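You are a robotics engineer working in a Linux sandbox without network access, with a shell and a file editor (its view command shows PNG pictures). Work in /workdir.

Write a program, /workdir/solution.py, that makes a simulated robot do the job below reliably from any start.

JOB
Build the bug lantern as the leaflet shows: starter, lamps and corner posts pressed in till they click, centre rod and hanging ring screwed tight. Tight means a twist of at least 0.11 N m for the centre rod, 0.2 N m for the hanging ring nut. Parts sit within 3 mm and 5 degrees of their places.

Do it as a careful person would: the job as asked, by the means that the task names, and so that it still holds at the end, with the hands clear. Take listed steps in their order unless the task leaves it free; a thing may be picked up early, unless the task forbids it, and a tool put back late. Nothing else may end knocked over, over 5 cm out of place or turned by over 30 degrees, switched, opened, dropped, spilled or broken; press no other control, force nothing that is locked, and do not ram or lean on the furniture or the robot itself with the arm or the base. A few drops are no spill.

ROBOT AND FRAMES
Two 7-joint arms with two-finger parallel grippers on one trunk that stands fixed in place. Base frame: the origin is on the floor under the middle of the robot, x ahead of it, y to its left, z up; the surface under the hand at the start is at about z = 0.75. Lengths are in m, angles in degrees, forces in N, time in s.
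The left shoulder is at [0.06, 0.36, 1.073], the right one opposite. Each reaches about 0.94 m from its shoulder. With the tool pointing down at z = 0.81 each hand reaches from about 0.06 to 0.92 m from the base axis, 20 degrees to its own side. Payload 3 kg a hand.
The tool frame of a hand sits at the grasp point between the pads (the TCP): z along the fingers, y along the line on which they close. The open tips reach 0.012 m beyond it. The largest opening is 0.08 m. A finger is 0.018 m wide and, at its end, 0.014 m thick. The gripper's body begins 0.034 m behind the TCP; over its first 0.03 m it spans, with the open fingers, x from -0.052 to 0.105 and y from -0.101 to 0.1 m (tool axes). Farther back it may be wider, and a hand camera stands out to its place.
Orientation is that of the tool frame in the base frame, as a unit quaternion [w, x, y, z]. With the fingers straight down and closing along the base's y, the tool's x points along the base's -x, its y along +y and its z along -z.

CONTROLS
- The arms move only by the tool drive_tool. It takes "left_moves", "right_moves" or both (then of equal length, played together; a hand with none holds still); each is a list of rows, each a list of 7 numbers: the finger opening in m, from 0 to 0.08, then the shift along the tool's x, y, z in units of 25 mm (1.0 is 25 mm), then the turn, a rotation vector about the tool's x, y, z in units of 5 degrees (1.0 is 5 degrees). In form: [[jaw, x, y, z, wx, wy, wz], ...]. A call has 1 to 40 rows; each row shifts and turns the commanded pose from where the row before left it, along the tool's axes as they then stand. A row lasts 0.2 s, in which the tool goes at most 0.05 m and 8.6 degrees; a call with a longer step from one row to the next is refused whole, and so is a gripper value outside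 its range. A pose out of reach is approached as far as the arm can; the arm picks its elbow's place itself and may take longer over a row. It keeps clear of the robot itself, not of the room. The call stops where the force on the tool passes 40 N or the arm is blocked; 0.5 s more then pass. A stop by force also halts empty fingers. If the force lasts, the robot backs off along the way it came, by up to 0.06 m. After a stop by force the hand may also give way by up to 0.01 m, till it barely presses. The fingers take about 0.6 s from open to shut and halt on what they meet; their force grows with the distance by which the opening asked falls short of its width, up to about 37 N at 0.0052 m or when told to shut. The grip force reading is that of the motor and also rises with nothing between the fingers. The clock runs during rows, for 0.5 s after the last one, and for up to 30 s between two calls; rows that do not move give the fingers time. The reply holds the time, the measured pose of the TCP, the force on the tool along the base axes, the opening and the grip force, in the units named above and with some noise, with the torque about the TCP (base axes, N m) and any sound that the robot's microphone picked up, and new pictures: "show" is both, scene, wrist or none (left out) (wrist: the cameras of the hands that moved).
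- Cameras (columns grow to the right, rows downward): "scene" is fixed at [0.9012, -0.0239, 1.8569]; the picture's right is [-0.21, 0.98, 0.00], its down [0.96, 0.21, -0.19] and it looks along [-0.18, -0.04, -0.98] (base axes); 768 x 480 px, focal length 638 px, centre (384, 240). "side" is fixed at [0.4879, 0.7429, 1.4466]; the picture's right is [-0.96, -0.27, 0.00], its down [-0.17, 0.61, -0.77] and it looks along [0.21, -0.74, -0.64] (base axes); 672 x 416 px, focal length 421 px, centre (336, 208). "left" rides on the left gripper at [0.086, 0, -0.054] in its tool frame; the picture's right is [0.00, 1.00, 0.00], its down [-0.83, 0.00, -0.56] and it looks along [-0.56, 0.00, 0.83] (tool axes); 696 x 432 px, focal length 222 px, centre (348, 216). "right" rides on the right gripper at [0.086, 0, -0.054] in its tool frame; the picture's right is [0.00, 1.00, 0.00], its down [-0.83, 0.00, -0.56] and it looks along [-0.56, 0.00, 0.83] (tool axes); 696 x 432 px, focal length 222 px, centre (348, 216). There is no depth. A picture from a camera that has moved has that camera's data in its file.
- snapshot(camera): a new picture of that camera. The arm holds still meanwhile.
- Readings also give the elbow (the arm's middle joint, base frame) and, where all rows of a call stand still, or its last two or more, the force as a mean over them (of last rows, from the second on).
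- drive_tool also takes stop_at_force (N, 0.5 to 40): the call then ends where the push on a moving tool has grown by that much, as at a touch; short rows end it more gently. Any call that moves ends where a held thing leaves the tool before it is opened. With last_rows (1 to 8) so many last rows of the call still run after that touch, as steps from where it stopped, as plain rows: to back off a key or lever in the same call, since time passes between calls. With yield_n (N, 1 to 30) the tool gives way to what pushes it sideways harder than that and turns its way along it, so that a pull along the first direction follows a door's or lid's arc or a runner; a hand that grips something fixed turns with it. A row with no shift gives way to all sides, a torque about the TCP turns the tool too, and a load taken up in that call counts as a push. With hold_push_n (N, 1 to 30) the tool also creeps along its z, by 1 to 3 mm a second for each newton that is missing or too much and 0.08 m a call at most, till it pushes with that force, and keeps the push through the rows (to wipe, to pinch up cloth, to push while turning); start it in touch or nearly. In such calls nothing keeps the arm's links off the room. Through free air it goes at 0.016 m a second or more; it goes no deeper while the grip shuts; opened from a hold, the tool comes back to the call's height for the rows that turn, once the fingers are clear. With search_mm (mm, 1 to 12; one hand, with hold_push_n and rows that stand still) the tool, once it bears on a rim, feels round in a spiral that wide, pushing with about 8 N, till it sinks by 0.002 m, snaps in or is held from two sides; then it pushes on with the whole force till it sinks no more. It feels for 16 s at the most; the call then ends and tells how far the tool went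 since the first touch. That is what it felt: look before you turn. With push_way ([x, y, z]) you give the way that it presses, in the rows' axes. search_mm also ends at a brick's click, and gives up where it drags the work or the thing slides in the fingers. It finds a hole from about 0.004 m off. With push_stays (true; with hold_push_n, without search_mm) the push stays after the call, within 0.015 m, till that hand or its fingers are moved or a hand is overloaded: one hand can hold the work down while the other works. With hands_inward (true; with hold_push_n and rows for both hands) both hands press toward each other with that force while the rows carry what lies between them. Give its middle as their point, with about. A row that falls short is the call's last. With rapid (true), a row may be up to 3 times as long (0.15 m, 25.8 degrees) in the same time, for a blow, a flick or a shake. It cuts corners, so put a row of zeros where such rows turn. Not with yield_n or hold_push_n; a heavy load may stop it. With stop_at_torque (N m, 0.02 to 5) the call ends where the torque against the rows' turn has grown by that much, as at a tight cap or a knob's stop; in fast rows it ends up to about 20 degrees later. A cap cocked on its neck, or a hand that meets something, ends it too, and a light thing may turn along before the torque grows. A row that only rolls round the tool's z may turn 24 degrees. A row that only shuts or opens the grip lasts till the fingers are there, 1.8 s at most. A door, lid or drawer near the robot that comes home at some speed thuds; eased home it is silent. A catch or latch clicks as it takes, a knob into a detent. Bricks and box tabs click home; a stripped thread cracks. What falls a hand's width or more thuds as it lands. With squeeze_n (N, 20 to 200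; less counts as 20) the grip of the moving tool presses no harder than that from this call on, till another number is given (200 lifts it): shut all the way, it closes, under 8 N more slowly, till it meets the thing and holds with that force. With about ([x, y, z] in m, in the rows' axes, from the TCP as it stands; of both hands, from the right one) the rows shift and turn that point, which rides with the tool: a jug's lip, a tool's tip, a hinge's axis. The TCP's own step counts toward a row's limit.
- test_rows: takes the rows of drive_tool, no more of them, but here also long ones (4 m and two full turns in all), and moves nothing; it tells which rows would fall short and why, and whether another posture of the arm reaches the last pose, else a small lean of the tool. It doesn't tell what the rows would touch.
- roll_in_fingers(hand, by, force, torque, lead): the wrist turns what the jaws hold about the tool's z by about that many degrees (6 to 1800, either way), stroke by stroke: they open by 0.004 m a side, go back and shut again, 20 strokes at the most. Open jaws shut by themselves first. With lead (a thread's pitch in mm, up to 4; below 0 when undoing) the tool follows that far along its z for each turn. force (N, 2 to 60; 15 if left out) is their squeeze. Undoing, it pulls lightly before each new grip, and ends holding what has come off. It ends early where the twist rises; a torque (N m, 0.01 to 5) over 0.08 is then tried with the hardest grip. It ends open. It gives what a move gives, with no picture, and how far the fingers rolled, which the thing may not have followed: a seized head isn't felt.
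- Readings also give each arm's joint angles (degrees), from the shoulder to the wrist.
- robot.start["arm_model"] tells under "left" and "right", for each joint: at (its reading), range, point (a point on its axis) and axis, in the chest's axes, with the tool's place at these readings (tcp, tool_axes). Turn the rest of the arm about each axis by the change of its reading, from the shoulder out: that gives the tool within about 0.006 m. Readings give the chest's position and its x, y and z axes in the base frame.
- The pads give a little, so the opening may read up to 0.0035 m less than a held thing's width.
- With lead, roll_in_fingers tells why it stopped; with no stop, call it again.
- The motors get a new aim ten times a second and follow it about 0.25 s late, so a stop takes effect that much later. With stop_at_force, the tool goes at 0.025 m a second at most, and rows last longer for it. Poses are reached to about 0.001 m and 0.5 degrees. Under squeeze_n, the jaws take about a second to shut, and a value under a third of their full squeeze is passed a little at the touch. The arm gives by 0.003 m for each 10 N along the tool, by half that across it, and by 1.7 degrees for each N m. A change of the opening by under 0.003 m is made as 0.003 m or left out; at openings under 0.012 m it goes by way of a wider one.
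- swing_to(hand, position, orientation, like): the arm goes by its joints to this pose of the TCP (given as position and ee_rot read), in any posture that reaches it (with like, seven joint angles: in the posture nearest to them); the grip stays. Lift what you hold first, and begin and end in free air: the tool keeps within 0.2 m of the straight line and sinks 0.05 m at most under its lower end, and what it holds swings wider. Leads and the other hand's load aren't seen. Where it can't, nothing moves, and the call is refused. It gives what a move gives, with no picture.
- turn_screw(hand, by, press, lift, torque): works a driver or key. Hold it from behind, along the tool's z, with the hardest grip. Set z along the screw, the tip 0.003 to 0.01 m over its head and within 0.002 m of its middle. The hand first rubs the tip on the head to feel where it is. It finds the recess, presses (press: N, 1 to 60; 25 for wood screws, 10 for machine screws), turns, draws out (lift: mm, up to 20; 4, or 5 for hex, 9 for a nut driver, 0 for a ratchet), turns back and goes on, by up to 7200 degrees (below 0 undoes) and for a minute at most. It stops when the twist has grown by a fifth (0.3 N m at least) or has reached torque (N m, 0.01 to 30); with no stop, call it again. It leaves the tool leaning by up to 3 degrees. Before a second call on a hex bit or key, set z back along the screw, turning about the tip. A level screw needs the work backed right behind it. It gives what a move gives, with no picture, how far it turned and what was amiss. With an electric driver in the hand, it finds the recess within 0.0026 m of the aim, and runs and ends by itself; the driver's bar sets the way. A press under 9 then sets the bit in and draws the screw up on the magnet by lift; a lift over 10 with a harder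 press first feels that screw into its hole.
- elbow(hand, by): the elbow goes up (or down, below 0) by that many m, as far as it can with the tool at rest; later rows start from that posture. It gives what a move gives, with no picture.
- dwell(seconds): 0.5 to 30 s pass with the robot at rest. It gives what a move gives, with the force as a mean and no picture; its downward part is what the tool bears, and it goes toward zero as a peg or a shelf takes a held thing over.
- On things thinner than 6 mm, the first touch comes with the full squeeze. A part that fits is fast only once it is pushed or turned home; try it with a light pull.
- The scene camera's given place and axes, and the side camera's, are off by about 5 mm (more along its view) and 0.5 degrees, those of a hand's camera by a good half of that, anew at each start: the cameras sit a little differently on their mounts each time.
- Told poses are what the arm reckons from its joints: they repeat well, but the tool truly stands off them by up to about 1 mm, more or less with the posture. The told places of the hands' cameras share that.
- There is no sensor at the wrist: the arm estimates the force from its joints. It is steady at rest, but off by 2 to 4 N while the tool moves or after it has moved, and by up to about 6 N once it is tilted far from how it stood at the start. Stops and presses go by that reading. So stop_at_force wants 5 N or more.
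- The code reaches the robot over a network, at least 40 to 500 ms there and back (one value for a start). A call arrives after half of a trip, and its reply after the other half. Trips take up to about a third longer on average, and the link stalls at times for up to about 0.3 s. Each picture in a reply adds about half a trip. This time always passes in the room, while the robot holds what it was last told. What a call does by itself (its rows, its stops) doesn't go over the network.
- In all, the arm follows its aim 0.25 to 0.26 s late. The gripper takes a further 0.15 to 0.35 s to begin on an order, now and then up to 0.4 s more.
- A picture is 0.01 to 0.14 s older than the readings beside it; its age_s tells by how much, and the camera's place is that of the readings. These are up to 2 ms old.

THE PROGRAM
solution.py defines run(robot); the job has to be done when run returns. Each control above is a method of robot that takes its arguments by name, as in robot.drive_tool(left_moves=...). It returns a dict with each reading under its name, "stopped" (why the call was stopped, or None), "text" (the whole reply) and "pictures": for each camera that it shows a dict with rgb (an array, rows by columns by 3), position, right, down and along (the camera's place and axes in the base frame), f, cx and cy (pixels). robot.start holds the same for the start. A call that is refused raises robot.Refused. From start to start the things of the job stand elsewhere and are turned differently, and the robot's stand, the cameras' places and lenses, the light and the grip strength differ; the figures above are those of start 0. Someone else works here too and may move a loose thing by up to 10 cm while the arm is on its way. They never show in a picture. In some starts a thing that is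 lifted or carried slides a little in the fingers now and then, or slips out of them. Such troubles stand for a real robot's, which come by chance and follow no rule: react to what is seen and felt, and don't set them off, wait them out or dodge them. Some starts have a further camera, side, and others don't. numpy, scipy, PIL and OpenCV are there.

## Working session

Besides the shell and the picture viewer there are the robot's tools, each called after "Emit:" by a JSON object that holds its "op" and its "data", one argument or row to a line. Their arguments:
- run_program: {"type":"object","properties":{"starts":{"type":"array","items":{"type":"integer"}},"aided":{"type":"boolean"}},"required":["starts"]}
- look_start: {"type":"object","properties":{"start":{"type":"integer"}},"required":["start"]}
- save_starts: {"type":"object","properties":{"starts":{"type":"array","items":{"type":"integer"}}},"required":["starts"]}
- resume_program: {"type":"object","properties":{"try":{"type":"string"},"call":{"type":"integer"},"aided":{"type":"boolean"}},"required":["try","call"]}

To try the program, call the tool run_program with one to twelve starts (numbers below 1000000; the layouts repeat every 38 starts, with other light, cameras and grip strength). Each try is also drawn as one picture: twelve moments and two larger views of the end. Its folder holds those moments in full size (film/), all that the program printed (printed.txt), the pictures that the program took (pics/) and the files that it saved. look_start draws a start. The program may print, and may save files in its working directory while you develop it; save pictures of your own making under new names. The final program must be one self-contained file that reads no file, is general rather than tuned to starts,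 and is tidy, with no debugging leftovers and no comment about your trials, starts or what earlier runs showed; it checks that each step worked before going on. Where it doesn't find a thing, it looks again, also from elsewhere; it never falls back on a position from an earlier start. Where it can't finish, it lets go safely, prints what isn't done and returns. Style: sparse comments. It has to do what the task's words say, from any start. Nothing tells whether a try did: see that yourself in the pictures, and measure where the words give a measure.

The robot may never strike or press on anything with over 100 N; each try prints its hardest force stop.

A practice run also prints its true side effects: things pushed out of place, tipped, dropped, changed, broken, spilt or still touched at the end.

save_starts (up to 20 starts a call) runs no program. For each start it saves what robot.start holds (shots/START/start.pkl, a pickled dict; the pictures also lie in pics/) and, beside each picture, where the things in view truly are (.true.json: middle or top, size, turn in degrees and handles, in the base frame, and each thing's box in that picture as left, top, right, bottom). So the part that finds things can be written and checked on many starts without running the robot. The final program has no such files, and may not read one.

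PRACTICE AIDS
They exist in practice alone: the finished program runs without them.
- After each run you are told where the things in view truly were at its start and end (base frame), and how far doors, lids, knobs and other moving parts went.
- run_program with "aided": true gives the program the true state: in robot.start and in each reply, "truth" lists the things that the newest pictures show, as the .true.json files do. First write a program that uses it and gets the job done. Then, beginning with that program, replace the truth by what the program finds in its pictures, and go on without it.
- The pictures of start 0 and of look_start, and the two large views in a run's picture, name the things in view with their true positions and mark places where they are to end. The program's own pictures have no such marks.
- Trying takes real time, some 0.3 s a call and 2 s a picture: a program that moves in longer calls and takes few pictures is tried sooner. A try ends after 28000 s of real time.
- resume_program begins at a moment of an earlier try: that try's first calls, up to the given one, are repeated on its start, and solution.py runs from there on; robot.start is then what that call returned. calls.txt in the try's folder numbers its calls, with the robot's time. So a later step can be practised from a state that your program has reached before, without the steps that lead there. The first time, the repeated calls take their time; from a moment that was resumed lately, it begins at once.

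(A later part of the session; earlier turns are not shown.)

```bash
cd /workdir; cat src/c_vision.py
```

```text
# ---------------------------------------------------------------- vision

MOUNT = frame([86.3, 0, -54.1], Y, unit(np.array([-0.8267, 0, -0.5627])), unit(np.array([-0.5627, 0, 0.8267])))
CREDIT, GOOD, SURE = 0.55, 0.78, 0.95

# Brightness, redness and blueness of each material against the table's wood (logarithms), with their spreads.
TINTS = {GREEN: (-0.6, -0.62, 0.12, 0.4, 0.12, 0.17), BLACK: (-1.2, -0.22, 0.33, 0.3, 0.1, 0.15),
         GREY: (0.1, -0.19, 0.29, 0.33, 0.06, 0.1), WOOD: (0.0, -0.01, 0.03, 0.35, 0.06, 0.11),
         VIOLET: (0.0, -0.08, 0.82, 0.35, 0.09, 0.17), BRASS: (-0.1, 0.0, -0.6, 0.45, 0.12, 0.24),
         RED: (-0.6, 0.5, 0.22, 0.4, 0.2, 0.18)}
TINT_OF = np.array([list(TINTS).index({CREAM: GREY, STEEL: GREY, WHITE: GREY, PAD: BLACK}.get(c, c)) for c in range(11)])
GLINT = len(TINTS)


class Camera:
    def __init__(self):
        self.mount, self.wood = MOUNT, None


class View:
    """One picture. For a hand's camera it also knows the tool's pose and how far the fingers stood apart."""

    def __init__(self, picture, source, gap=None):
        self.source, self.gap, self.f = source, gap, picture['f']
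        self.centre = np.array([picture['cx'], picture['cy']]) - 0.5
        self.image = cv2.GaussianBlur(picture['rgb'].astype(np.float32), (0, 0), 0.6)
        self.size = np.array(self.image.shape[1::-1])
        axes = Rotation.from_matrix(np.column_stack([picture[k] for k in ('right', 'down', 'along')])).as_matrix()
        self.tool = frame(1000 * np.array(picture['position']), *axes.T) @ inv(MOUNT)
        self.blockers = [] if gap is None else [(PALM, self.tool)] + finger_bodies(self.tool, gap)
        if source.wood is None:
            pixels = self.project(np.column_stack([RNG.uniform([600, -500], [900, 500], (4000, 2)), np.full(4000, TABLE)]))
            colours = np.log(sample(self.image, pixels[self.shows(pixels)][None])[0] + 8)
            order = np.argsort(colours[:, 2] - colours[:, 0])
            source.wood = np.median(colours[order[:len(order) // 3]], axis=0)

    @property
    def camera(self):
        return self.tool @ self.source.mount

    def tints(self):
        """For each pixel, how likely it shows each material, in per cent."""
        r, g, b = np.moveaxis(np.log(self.image + 8) - self.source.wood, 2, 0).astype(np.float32)
        traits = (r + g + b) / 3, r - g, b - g
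        odds = np.array([(1 + sum(((traits[k] - t[k]) / t[k + 3]) ** 2 for k in range(3)) / 6) ** -4.5 for t in TINTS.values()])
        return (100 * odds / (odds.sum(0) + 1e-3)).astype(np.uint8)

    def relief(self, bodies):
        """For each pixel, how high above the table it meets the hands or these bodies."""
        pixels = np.stack(np.meshgrid(*[np.arange(1.5, n, 4) for n in self.size]), -1)
        rays = self.rays(pixels.reshape(-1, 2))
        depth, _, _, owner = cast(self.camera[:3, 3], rays, self.blockers + bodies)
        height = (self.camera[2, 3] + depth * rays[:, 2] - TABLE) * (owner >= 0)
        return cv2.resize(cv2.dilate(height.reshape(pixels.shape[:2]), np.ones((2, 2))), tuple(self.size))

    def glints(self, bodies):
        """For each pixel, in per cent, how much it looks like steel: grey, with edges that are not these bodies'."""
        light = np.log(self.image.mean(2) + 20)
        edges = np.minimum(1, np.hypot(*np.gradient(light)) / 0.06) ** 2
        pixels = self.project(np.vstack([apply(T, shape.edges[:, 0]) for shape, T in bodies] or [np.zeros((1, 3))]))
        known = np.zeros(light.shape, np.uint8)
        known[tuple(np.rint(pixels[self.shows(pixels)]).astype(int).T[::-1])] = 1
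        fresh = 1 - cv2.dilate(known, np.ones((7, 7))).astype(np.float32)
        grey = self.tints[TINT_OF[[GREY, BLACK]]].sum(0, dtype=np.float32)
        return cv2.GaussianBlur(edges * grey * fresh, (0, 0), 2) / (cv2.GaussianBlur(fresh, (0, 0), 2) + 0.3)

    def project(self, points):
        p = apply(inv(self.camera), points)
        return self.centre + self.f * p[..., :2] / np.maximum(p[..., 2:], 1.0)

    def rays(self, pixels):
        return unit(np.insert((pixels - self.centre) / self.f, 2, 1.0, axis=-1)) @ self.camera[:3, :3].T

    def shows(self, pixels, margin=2):
        return ((pixels > margin) & (pixels < self.size - 1 - margin)).all(-1)


def sample(image, pixels, mode=cv2.INTER_LINEAR):
    p = pixels.astype(np.float32)
    return cv2.remap(image, p[..., 0], p[..., 1], mode, borderMode=cv2.BORDER_REPLICATE)


def across(view, points, tangents):
    pixels = view.project(points)
    step = view.project(points + 0.5 * tangents) - pixels
    return pixels, unit(step)[:, ::-1] * [1, -1], 2 * np.linalg.norm(step, axis=1)


def outline(view, shape, T, others, most=450):
    """The shape's edge points that should show in the view, with the colour step across each and a weight."""
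    origin = view.camera[:3, 3]
    edges = shape.edges
    sight = edges[:, 0] - apply(inv(T), origin)
    front = np.einsum('nkj,nj->nk', edges[:, 2:], sight) < 0
    sharp = np.einsum('nj,nj->n', edges[:, 2], edges[:, 3]) < 0.75
    edges = edges[(front[:, 0] != front[:, 1]) | (sharp & front[:, 0])]
    points = apply(T, edges[:, 0])
    pixels, normals, scale = across(view, points, edges[:, 1] @ T[:3, :3].T)
    keep = np.flatnonzero(view.shows(pixels) & (RNG.random(len(edges)) < 1.2 * scale))[:4 * most]
    edges, points, pixels, normals = edges[keep], points[keep], pixels[keep], normals[keep]
    probes = np.vstack([pixels, pixels - 0.9 * normals, pixels + 0.9 * normals])
    found = cast(origin, view.rays(probes), [(shape, T)] + others)
    depth, colour, normal, owner = (a.reshape(3, len(edges), *a.shape[1:]) for a in found)
    distance = np.linalg.norm(points - origin, axis=1)
    seen = (depth[0] > distance - 1.2) & ((owner[1] == 0) | (owner[2] == 0))
    seen &= ~((owner[1:] != 0) & (depth[1:] < distance - 4)).any(0)
    step, mean = COLOURS[colour[2]] - COLOURS[colour[1]], COLOURS[colour[2]] + COLOURS[colour[1]]
    level = np.linalg.norm(mean, axis=1, keepdims=True)
    brighter = (step * mean).sum(1, keepdims=True) / level ** 2
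    by_hue = (abs(brighter) < 0.25) | ((colour[1:] == GREEN).any(0) & (colour[1:] == GREY).any(0))[:, None]
    step = step - by_hue * brighter * mean
    vague = (colour[1:] == STEEL).any(0) | ((colour[1:] == WHITE).any(0) & (abs(brighter[:, 0]) < 0.25))
    signed = (np.linalg.norm(step, axis=1) > 0.06 * level[:, 0]) & ~vague
    step = unit(step) * np.where(by_hue, 1.8, 1.0) * signed[:, None]
    crease = (normal[1] * normal[2]).sum(1) < 0.8
    weight = np.where(signed, 1.0, np.where(colour[1] != colour[2], 0.7, 0.3 * crease)) * seen
    keep = np.flatnonzero(weight)[:most]
    return edges[keep, :2], step[keep], weight[keep]


def peaks(view, pixels, normals, steps, reach):
    """Offsets and strengths of the clearest edges on a line across each pixel."""
    offsets = np.arange(-2 * reach - 3, 2 * reach + 4) / 2
    profile = sample(view.image, pixels[:, None] + offsets[:, None] * normals[:, None], cv2.INTER_CUBIC)
    change = profile[:, 2:] - profile[:, :-2]
    signed = np.einsum('nmc,nc->nm', change, steps)
    slope = np.where(steps.any(1)[:, None], signed, np.linalg.norm(change, axis=2))
    a, b, c = slope[:, :-2], slope[:, 1:-1], slope[:, 2:]
    top = (b > a) & (b >= c) & (b > 0)
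    place = offsets[2:-2] + top * 0.25 * (a - c) / np.minimum(a - 2 * b + c, -1e-6)
    relative = top * b / (np.linalg.norm(profile[:, 2:-2], axis=2) + 30)
    strength = relative ** 2 / (relative ** 2 + 0.035 ** 2)
    strength *= (0.55 + 0.45 * relative / (relative.max(1, keepdims=True) + 1e-6))
    best = np.argsort(-strength, axis=1)[:, :2 + reach // 2]
    return np.take_along_axis(place, best, 1), np.take_along_axis(strength, best, 1)


def nearest(moves, places, strengths, blur):
    error = places - moves[..., None]
    match = strengths * np.exp(-0.5 * (error / blur) ** 2)
    k = match.argmax(-1)[..., None]
    return np.take_along_axis(error, k, -1)[..., 0], np.take_along_axis(match, k, -1)[..., 0]


def fit(shape, T, views, others, sigma, about=None, blocked=True):
    """Moves the shape onto the edges in the views. sigma says how far off it may be along and round the axes
    of the frame `about`. Returns the pose, the share of its edges that were found and the information matrix."""
    about = T @ shift(shape.middle) if about is None else about
    sigma = np.asarray(sigma, float)
    start, d, quality, information = inv(about) @ T, np.zeros(6), 0.0, np.zeros((6, 6))
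    lines = None
    for stage in range(3):
        F = about @ twist(d * sigma)
        T = F @ start
        if stage < 2:
            lines = [(v, *outline(v, shape, T, others + (v.blockers if blocked else []), 600 // (len(views) + 1)))
                     for v in views]
            lines = [line for line in lines if len(line[1]) > 5]
        if not lines:
            return T, 0.0, information
        rows = []
        for view, edges, steps, weight in lines:
            points = apply(T, edges[:, 0])
            pixels, normals, _ = across(view, points, edges[:, 1] @ T[:3, :3].T)
            moved = [points + 0.1 * a for a in about[:3, :3].T]
            moved += [points + np.radians(0.1) * np.cross(a, points - F[:3, 3]) for a in about[:3, :3].T]
            rows.append((view, pixels, normals, steps, 10 * ((view.project(np.array(moved)) - pixels) * normals).sum(2).T))
        raw = np.vstack([r[4] for r in rows])
        J, weight = raw * sigma, np.concatenate([line[3] for line in lines])
        spread = np.percentile(np.linalg.norm(J, axis=1), 85)
        reach = int(np.clip(2.5 * spread, 3, 24)) if stage == 0 else 3
        places, strengths = (np.vstack(a) for a in zip(*[peaks(*r[:4], reach) for r in rows]))
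        weight = weight / weight.sum()
        tries, blurs = np.zeros((1, 6)), [1.2, 0.9, 0.7, 0.7, 0.7]
        if stage == 0:
            blur = np.clip(spread / 4, 1.0, 2.5)
            grid = np.arange(-reach, reach + 0.1, 0.5)
            table = nearest(np.tile(grid[:, None], len(J)), places, strengths, blur)[1]
            tries = RNG.normal(size=(2500, 6)) * RNG.uniform(0.4, 1.3, (2500, 1)) * (sigma > 0)
            cells = np.clip(np.rint(2 * (tries @ J.T + reach)), 0, len(grid) - 1).astype(int)
            score = table[cells, np.arange(len(J))] @ weight - 0.004 * (tries ** 2).sum(1)
            tries = np.vstack([np.zeros(6), tries[np.argsort(-score)[:15]]])
            blurs = np.geomspace(blur, 0.8, 7)
        for blur in blurs:
            error, match = nearest(tries @ J.T, places, strengths, blur)
            w = 250 * match * weight
            H = np.einsum('kn,ni,nj->kij', w, J, J, optimize=True) + np.eye(6)
            tries = tries + np.linalg.solve(H, ((w * error) @ J - tries - d)[..., None])[..., 0]
        match = nearest(tries @ J.T, places, strengths, 0.8)[1]
        k = np.argmax(match @ weight - 0.004 * ((tries + d) ** 2).sum(1))
        d, quality = d + tries[k], match[k] @ weight
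        information = raw.T @ (raw * (250 * match[k] * weight)[:, None])
    return about @ twist(d * sigma) @ start, quality, information


def colour_match(shape, T, views, others):
    """How well the pictures' colours agree with the shape where it should show."""
    points = apply(T, shape.skin[RNG.integers(len(shape.skin), size=300)] * 0.9 + 0.1 * shape.middle)
    tints, odds = [], []
    for view in views:
        pixels = view.project(points)
        pixels = pixels[view.shows(pixels)]
        _, colour, _, owner = cast(view.camera[:3, 3], view.rays(pixels), [(shape, T)] + others + view.blockers)
        column, row = np.rint(pixels[owner == 0]).astype(int).T
        tints += list(TINT_OF[colour[owner == 0]])
        odds += list(view.tints[TINT_OF[colour[owner == 0]], row, column] / 100)
    tints, odds = np.array(tints), np.array(odds)
    return np.average(odds, weights=np.bincount(tints)[tints] ** -0.5) if len(odds) > 15 else 0.0


def contrast(shape, A, B, views, others):
    """From -1 to 1: how much better the colours suit pose A than pose B, where the two would differ."""
    points, gains = np.vstack([apply(T, shape.skin[::2] * 0.96 + 0.04 * shape.middle) for T in (A, B)]), [np.zeros(20)]
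    for view in views:
        pixels = view.project(points)
        pixels = pixels[view.shows(pixels)]
        a, b = (TINT_OF[cast(view.camera[:3, 3], view.rays(pixels), [(shape, T)] + others + view.blockers)[1]] for T in (A, B))
        column, row = np.rint(pixels).astype(int).T
        gains.append((view.tints[a, row, column] / 100 - view.tints[b, row, column] / 100)[a != b])
    return np.concatenate(gains).mean()


def marks(shape, T):
    """Points in the shape with their tints, and points round it, as rows of x, y, z, tint and weight."""
    low, high = apply(T, shape.skin).min(0), apply(T, shape.skin).max(0)
    aims = apply(T, shape.skin[RNG.integers(len(shape.skin), size=900)] * 0.93 + 0.07 * shape.middle)
    eye = (low + high) / 2 + [-170, 0, 300]
    rays = unit(aims - eye)
    depth, colour, _, owner = cast(eye, rays, [(shape, T)])
    points, tints = (eye + rays * depth[:, None])[owner == 0], np.where(colour == STEEL, GLINT, TINT_OF[colour])[owner == 0]
    share = np.bincount(tints)[tints] ** -0.8 * np.where(tints == TINT_OF[GREY], 0.25, 1)
    pick = RNG.choice(len(points), 48, p=share / share.sum())
    rows = np.column_stack([points[pick, :2], 5 * np.rint(points[pick, 2] / 5), tints[pick], np.full(48, 1 / 48)])
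    flat = apply(T, shape.skin)[:, :2]
    rim = cv2.convexHull(flat.astype(np.float32))[:, 0].astype(float)
    rim = np.vstack([rim, rim[:1]])
    length = np.r_[0, np.cumsum(np.linalg.norm(np.diff(rim, axis=0), axis=1))]
    rim = np.column_stack([np.interp(np.linspace(0, length[-1], 24, endpoint=False), length, c) for c in rim.T])
    rim += 9 * unit(np.roll(rim, -1, 0) - np.roll(rim, 1, 0))[:, ::-1] * [1, -1]
    main = np.bincount(tints[pick]).argmax()
    return np.vstack([rows, np.column_stack([rim, np.full((24, 3), [10, main, -0.9 / 24])])])


def seeds(kind, views, region, others):
    """The poses on the table within the region (x0, x1, y0, y1) whose colours suit the kind best."""
    cell, pad = 2.5, int(kind.shape.radius / 2.5) + 8
    xs, ys = (np.arange(a - pad * cell, b + pad * cell, cell) for a, b in (region[:2], region[2:]))
    size = len(xs) - 2 * pad, len(ys) - 2 * pad
    marked = [marks(kind.shape, rest) for rest in kind.rests]
    wanted, reliefs = np.unique(np.vstack(marked)[:, 2:4], axis=0), [view.relief(others) for view in views]
    layers = [[*view.tints, view.glints(others) if GLINT in wanted[:, 1] else None] for view in views]
    charts, found = {}, []
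    for z in np.unique(wanted[:, 0]):
        tints = wanted[wanted[:, 0] == z, 1].astype(int)
        level, odds, weight = np.stack(np.broadcast_arrays(xs[:, None], ys, TABLE + 2 + z), -1), 0.02, 0.15
        for view, relief, layer in zip(views, reliefs, layers):
            pixels = view.project(level)
            seen = view.shows(pixels) * (sample(relief, pixels) < 12 + 0.6 * z)
            odds, weight = odds + seen / 100 * [sample(layer[tint], pixels) for tint in tints], weight + seen
        charts.update({(z, tint): cv2.GaussianBlur(np.float32(chart / weight), (0, 0), 0.8) for tint, chart in zip(tints, odds)})
    for rest, rows in zip(kind.rests, marked):
        for yaw in np.arange(-kind.swivel, kind.swivel, 90 / int(kind.shape.radius / 10 + 3)):
            score = np.zeros(size, np.float32)
            cells = np.rint(apply(turn(Z, yaw), rows[:, :3])[:, :2] / cell).astype(int) + pad
            for (i, j), (_, _, z, tint, share) in zip(cells, rows):
                score += share * charts[z, tint][i:i + size[0], j:j + size[1]]
            tops = np.argwhere(score == cv2.dilate(score, np.ones((9, 9))))
            tops = tops[np.argsort(-score[tuple(tops.T)])[:4]]
            found += [(score[i, j], shift(xs[i + pad], ys[j + pad], TABLE + 2) @ turn(Z, yaw) @ rest) for i, j in tops]
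    found.sort(key=lambda f: -f[0])
    return [T for score, T in found if score > 0.5 * found[0][0]]


def alike(kind, A, B, distance, angle):
    if np.linalg.norm(apply(A, kind.shape.middle) - apply(B, kind.shape.middle)) > distance:
        return False
    return max(np.trace((A @ S)[:3, :3].T @ B[:3, :3]) for S in kind.turns) > 1 + 2 * np.cos(np.radians(angle))


def clearest(views, shape, T, others, count=3):
    """The views that show most of the shape."""
    points = apply(T, shape.skin[RNG.integers(len(shape.skin), size=60)] * 0.9 + 0.1 * shape.middle)

    def merit(view):
        pixels = view.project(points)
        depth, _, _, owner = cast(view.camera[:3, 3], view.rays(pixels), [(shape, T)] + others + view.blockers)
        return ((owner == 0) * view.shows(pixels) / depth).sum()

    return views if len(views) <= count else sorted(views, key=merit)[-count:]


def settle(kind, T, views, others, side, height=0.3, tilt=0.1):
    """Fits a resting thing that may be so far off sideways, in height and in tilt. Returns its pose and credit."""
    shape = kind.shape
    about, views = shift(apply(T, shape.middle)), clearest(views, shape, T, others)
    T, quality, _ = fit(shape, T, views, others, [side, side, height, tilt, tilt, 60 * side / shape.radius], about)
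    return T, quality / kind.quality * min(1.0, 0.25 + colour_match(shape, T, views, others))


def track(kind, T, views, others, sides=(1.5, 4, 9)):
    """Fits a resting thing near its pose, casting wider until it shows clearly."""
    best, tilt = (T, 0.0), kind.rocks if T[2, 2] < 0.999 else 0.1
    for side in sides:
        found = settle(kind, T, views, others, side, 0.3 + tilt * kind.shape.radius / 200, tilt)
        if side > 2:
            found = settle(kind, found[0], views, others, 1.2, 0.3, tilt / 2)
        best = found if found[1] > best[1] + 0.04 else best
        if best[1] > SURE:
            break
    return best


def search(kind, views, region, others, taken=(), hints=()):
    """The likeliest pose of a thing of this kind in the region, away from the poses already taken."""
    tried, best, radius, solid = [], (None, 0.0), kind.shape.radius, skin_of(others)
    spacing = 8 + np.ptp(kind.shape.skin[:, :2], axis=0).min() / 2
    sigmas = [(5, 6, 6), (3, 3, 3), (1.5, 1.5, 1.5)] if kind.propped else [(3 + radius / 35, 1.5, 60 / radius), (1.8, 1, 60 / radius)]
    for T in [*hints, *seeds(kind, views, region, others)]:
        nearby = [S for S in tried if alike(kind, T, S, radius, 180)]
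        if (len(nearby) > 5 + 6 * kind.propped or any(alike(kind, T, S, 8 + radius / 20, 20 - 10 * kind.propped) for S in nearby)
                or any(alike(kind, T, S, spacing, 180) for S in taken)):
            continue
        tried.append(T)
        for sigma in sigmas:
            T, credit = settle(kind, T, views, others, *sigma)
        credit *= 1 - min(0.5, kind.shape.holds(apply(inv(T), solid), 2.5) / 60)
        if kind.propped and credit > best[1]:
            credit = (credit + min(settle(kind, T, [view], others, 0.5)[1] for view in clearest(views, kind.shape, T, others))) / 2
        if credit > best[1] and not any(alike(kind, T, S, spacing, 180) for S in taken):
            best = T, credit
        if len(tried) - len(hints) >= (4 if best[1] > SURE + 0.15 else 8 if best[1] > GOOD else 20):
            break
    return best


def calibrate(views, base=None):
    """Finds how a hand's camera sits on its mount, from the fingers and, if it is known, the base in its pictures."""
    source, terms = views[0].source, []

    def term(view, T, information, about, doubt):
        spread = np.linalg.inv(information + 1e-3 * np.eye(6)) + np.diag(np.square(doubt))
        return view.tool, inv(view.camera) @ about, inv(T) @ about, np.linalg.cholesky(np.linalg.inv(spread)).T

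    def misses(d):
        mount, moved = MOUNT @ twist(d[:6]), twist(np.r_[d[6:9], 0, 0, d[9]])
        rows = [W @ untwist(inv(tool @ mount @ seen) @ (base @ moved if on_base else tool) @ local)
                for on_base, (tool, seen, local, W) in terms]
        return np.concatenate(rows + [d[:6] / [3, 3, 3, 0.3, 0.3, 0.3], d[6:] / [9, 9, 0.7, 9]])

    for view in views:
        pair, T = finger_pair(view.gap), view.tool
        for sigma in ([3, 3, 3, 0.1, 0.1, 0.1], [1, 1, 1, 0.2, 0.2, 0.2]):
            T, quality, information = fit(pair, T, [view], [], sigma, view.tool, blocked=False)
        if quality > 0.6:
            terms.append((False, term(view, T, information, T, [0.9, 0.3, 1.0, 0.08, 0.5, 0.08])))
        if base is not None:
            about = base @ shift(0, 0, 35)
            T, quality, information = fit(BASE, base, [view], [], [2, 2, 1, 0.25, 0.25, 0.7], about)
            if quality > 0.35:
                terms.append((True, term(view, T, information, T @ shift(0, 0, 35), [0.5, 0.5, 0.5, 0.1, 0.1, 0.1])))
    source.mount = MOUNT @ twist(least_squares(misses, np.zeros(10), loss='soft_l1').x[:6])
```

```bash
cd /workdir; cat src/d_hand.py
```

```text
# ---------------------------------------------------------------- arms and hands

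class Setback(Exception):
    """A step did not go as planned."""


class Missing(Setback):
    """A search of the whole table came to nothing."""


class Arm:
    """One arm's kinematics, for many postures at once."""

    def __init__(self, start, name):
        model = start['arm_model'][name]
        chest = frame(1000 * np.array(start['chest position']), *start['chest axes'])
        self.zero = np.array(model['at'], float)
        self.points = apply(chest, 1000 * np.array(model['point']))
        self.axes = unit(np.array(model['axis']) @ chest[:3, :3].T)
        self.tool = chest @ frame(1000 * np.array(model['tcp']), *model['tool_axes'])
        self.low, self.high = (np.array(model['range']) + [9, -9]).T
        self.low[3] = 34

    def forward(self, joints):
        """The tool's pose, and a point and the direction of each joint's axis."""
        R, t, points, axes = np.tile(np.eye(3), (len(joints), 1, 1)), np.zeros((len(joints), 3)), [], []
        for p, a, angle in zip(self.points, self.axes, np.radians(joints - self.zero).T[:, :, None, None]):
            points.append(R @ p + t)
            axes.append(R @ a)
            K = np.cross(np.eye(3), a)
            R = R @ (np.eye(3) + np.sin(angle) * K + (1 - np.cos(angle)) * K @ K)
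            t = points[-1] - R @ p
        T = np.tile(np.eye(4), (len(joints), 1, 1))
        T[:, :3, :3], T[:, :3, 3] = R, t
        return T @ self.tool, np.stack(points, 1), np.stack(axes, 1)

    def guess(self, goals):
        reach = goals[:, :3, 3] - 200 * goals[:, :3, 2] - self.points[0]
        joints = np.tile([0.0, 30, 0, 80, 0, 70, 0], (len(goals), 1))
        joints[:, 0] = np.degrees(np.arctan2(reach[:, 1], reach[:, 0])) * np.sign(self.axes[0, 2])
        T, _, axes = self.forward(joints)
        rest = Rotation.from_matrix(goals[:, :3, :3] @ T[:, :3, :3].transpose(0, 2, 1)).as_quat()
        roll = 2 * np.degrees(np.arctan2((rest[:, :3] * axes[:, 6]).sum(1), rest[:, 3]))
        middle = (self.low[6] + self.high[6]) / 2
        joints[:, 6] = np.clip(middle + wrap(roll - middle), self.low[6], self.high[6])
        return joints

    def solve(self, goals, joints=None):
        """Joint angles for the goals, and by how much the tool then misses each."""
        joints = self.guess(goals) if joints is None else np.tile(joints, (len(goals), 1))
        for _ in range(30):
            T, points, axes = self.forward(joints)
            swing = Rotation.from_matrix(goals[:, :3, :3] @ T[:, :3, :3].transpose(0, 2, 1)).as_rotvec()
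            error = np.hstack([goals[:, :3, 3] - T[:, :3, 3], 300 * swing])
            if abs(error).max() < 0.05:
                break
            J = np.concatenate([np.cross(axes, T[:, None, :3, 3] - points), 300 * axes], 2)
            for _ in range(2):
                step = np.degrees(J @ np.linalg.solve(J.transpose(0, 2, 1) @ J + 100 * np.eye(6), error[..., None]))[..., 0]
                J = J * ~((joints <= self.low) & (step < 0) | (joints >= self.high) & (step > 0))[..., None]
            step /= np.maximum(1, abs(step).max(1, keepdims=True) / 15)
            joints = np.clip(joints + step, self.low, self.high)
        return joints, np.linalg.norm(error, axis=1)

    def knuckles(self, joints):
        """Middles of balls of radius LINK that cover the wrist and the forearm."""
        T, points, axes = self.forward(joints)
        wrist, back = points[:, 5], unit(points[:, 3] - points[:, 5])
        balls = [wrist + d * back + s * axes[:, 5] for d in (0, 90, 180, 280) for s in (-40, 40)]
        return np.stack(balls + [(wrist + T[:, :3, 3] - 207 * T[:, :3, 2]) / 2], 1)


class Hand:
    def __init__(self, robot, name):
        self.robot, self.name, self.side = robot, name, 1 if name == 'left' else -1
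        self.arm, self.camera, self.jaw = Arm(robot.start, name), Camera(), 80.0
        self.part = self.grip = self.source = self.taken = None
        self.clicks = 0
        self.read(robot.start)

    def read(self, reply):
        w, x, y, z = reply[self.name + '_ee_rot']
        self.pose = frame(1000 * np.array(reply[self.name + '_position']), *Rotation.from_quat([x, y, z, w]).as_matrix().T)
        self.joints = np.array(reply[self.name + '_joint angles'])
        self.gap = 1000 * reply[self.name + '_finger_gap']
        self.force = np.array(reply[self.name + '_wrist_force'])
        self.torque = np.array(reply[self.name + '_torque'])
        self.stopped = reply['stopped'] or ''
        self.clicks += 'snap' in str(reply.get('heard'))

    def rows(self, poses, stride=45.0):
        rows, here = [], self.pose
        for goal in poses:
            d = untwist(inv(here) @ goal)
            count = int(max(np.linalg.norm(d[:3]) / stride, np.linalg.norm(d[3:]) / 8.2)) + 1
            rows += [np.r_[d[:3] @ turn(d[3:], k / count)[:3, :3], d[3:]] / count for k in range(count)]
            here = goal
        return rows

    def scaled(self, rows):
        jaw = min(float(self.jaw), 80) / 1000
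        return {self.name + '_moves': [[jaw, *(row / [25, 25, 25, 5, 5, 5]).tolist()] for row in rows]}

    def drive(self, rows, still=0, **options):
        """Plays the rows. Returns whether a stop that was asked for ended them."""
        rows = list(rows) + [np.zeros(6)] * still
        for first in range(0, len(rows), 40):
            self.read(self.robot.drive_tool(**self.scaled(rows[first:first + 40]), **options))
            if 'left the tool' in self.stopped or (self.stopped and not options):
                raise Setback(f'the {self.name} hand {self.stopped}')
            if self.stopped:
                return True
        return False

    def move(self, *poses, stride=45.0, still=0, **options):
        return self.drive(self.rows(poses, stride), still, **options)

    def lift(self, height):
        self.move(above(self.pose, height), still=2)

    def roll(self, angle):
        count = int(abs(angle) / 23) + 1
        self.drive([np.r_[np.zeros(5), angle / count]] * count)

    def lower(self, goal, beyond, slack, force=6):
        """Comes down to the goal or until something bears. Returns how far above the goal it ended."""
        for _ in range(4):
            before = self.pose[2, 3]
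            stopped = self.move(above(goal, -beyond), stop_at_force=force)
            if not stopped or self.pose[2, 3] - goal[2, 3] < slack or before - self.pose[2, 3] < 1:
                break
        return self.pose[2, 3] - goal[2, 3]

    def feel(self):
        """Feels round for the opening that the held part stands over."""
        self.drive([], 6, hold_push_n=9, search_mm=5, push_way=(-self.pose[2, :3]).tolist())

    def press(self, clicks, idle):
        """Pushes straight down, giving way sideways, until there has been a further click."""
        start, pushed = self.pose[:3, 3], np.zeros(3)
        while self.clicks == clicks and pushed[2] > -45:
            spare = 39 - np.linalg.norm(self.force)
            step = np.r_[np.clip(0.15 * (self.force - idle)[:2], -1, 1), -9 if spare < 2 else -min(3, spare / 2.5)]
            pushed += step
            if self.move(shift(step) @ self.pose, stop_at_force=40):
                return
        self.move(shift(self.pose[:3, 3] - start - pushed) @ self.pose)

    def tug(self):
        """Whether the held part stays where it is under a light pull."""
        self.drive([], 2)
        before = self.pose[2, 3]
        self.lift(4)
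        rise = self.pose[2, 3] - before
        note('  tug', round(rise, 2))  # dev
        self.lift(-4)
        return rise < 2.5

    def swing(self, goal):
        x, y, z, w = Rotation.from_matrix(goal[:3, :3]).as_quat().tolist()
        like = self.arm.solve(goal[None])[0][0].tolist()
        self.read(self.robot.swing_to(hand=self.name, position=(goal[:3, 3] / 1000).tolist(), orientation=[w, x, y, z], like=like))
        self.drive([], 2)

    def falls_short(self, poses):
        rows = self.rows(poses)
        return len(rows) <= 40 and 'short by' in self.robot.test_rows(**self.scaled(rows))['text']

    def open(self, width):
        self.jaw = width
        self.drive([], 1)

    def look(self):
        view = View(self.robot.snapshot(camera=self.name)['pictures'][self.name], self.camera, self.gap)
        self.pose = view.tool
        return view

    def bodies(self):
        return [(BODY, self.pose)] + finger_bodies(self.pose, self.gap)
```

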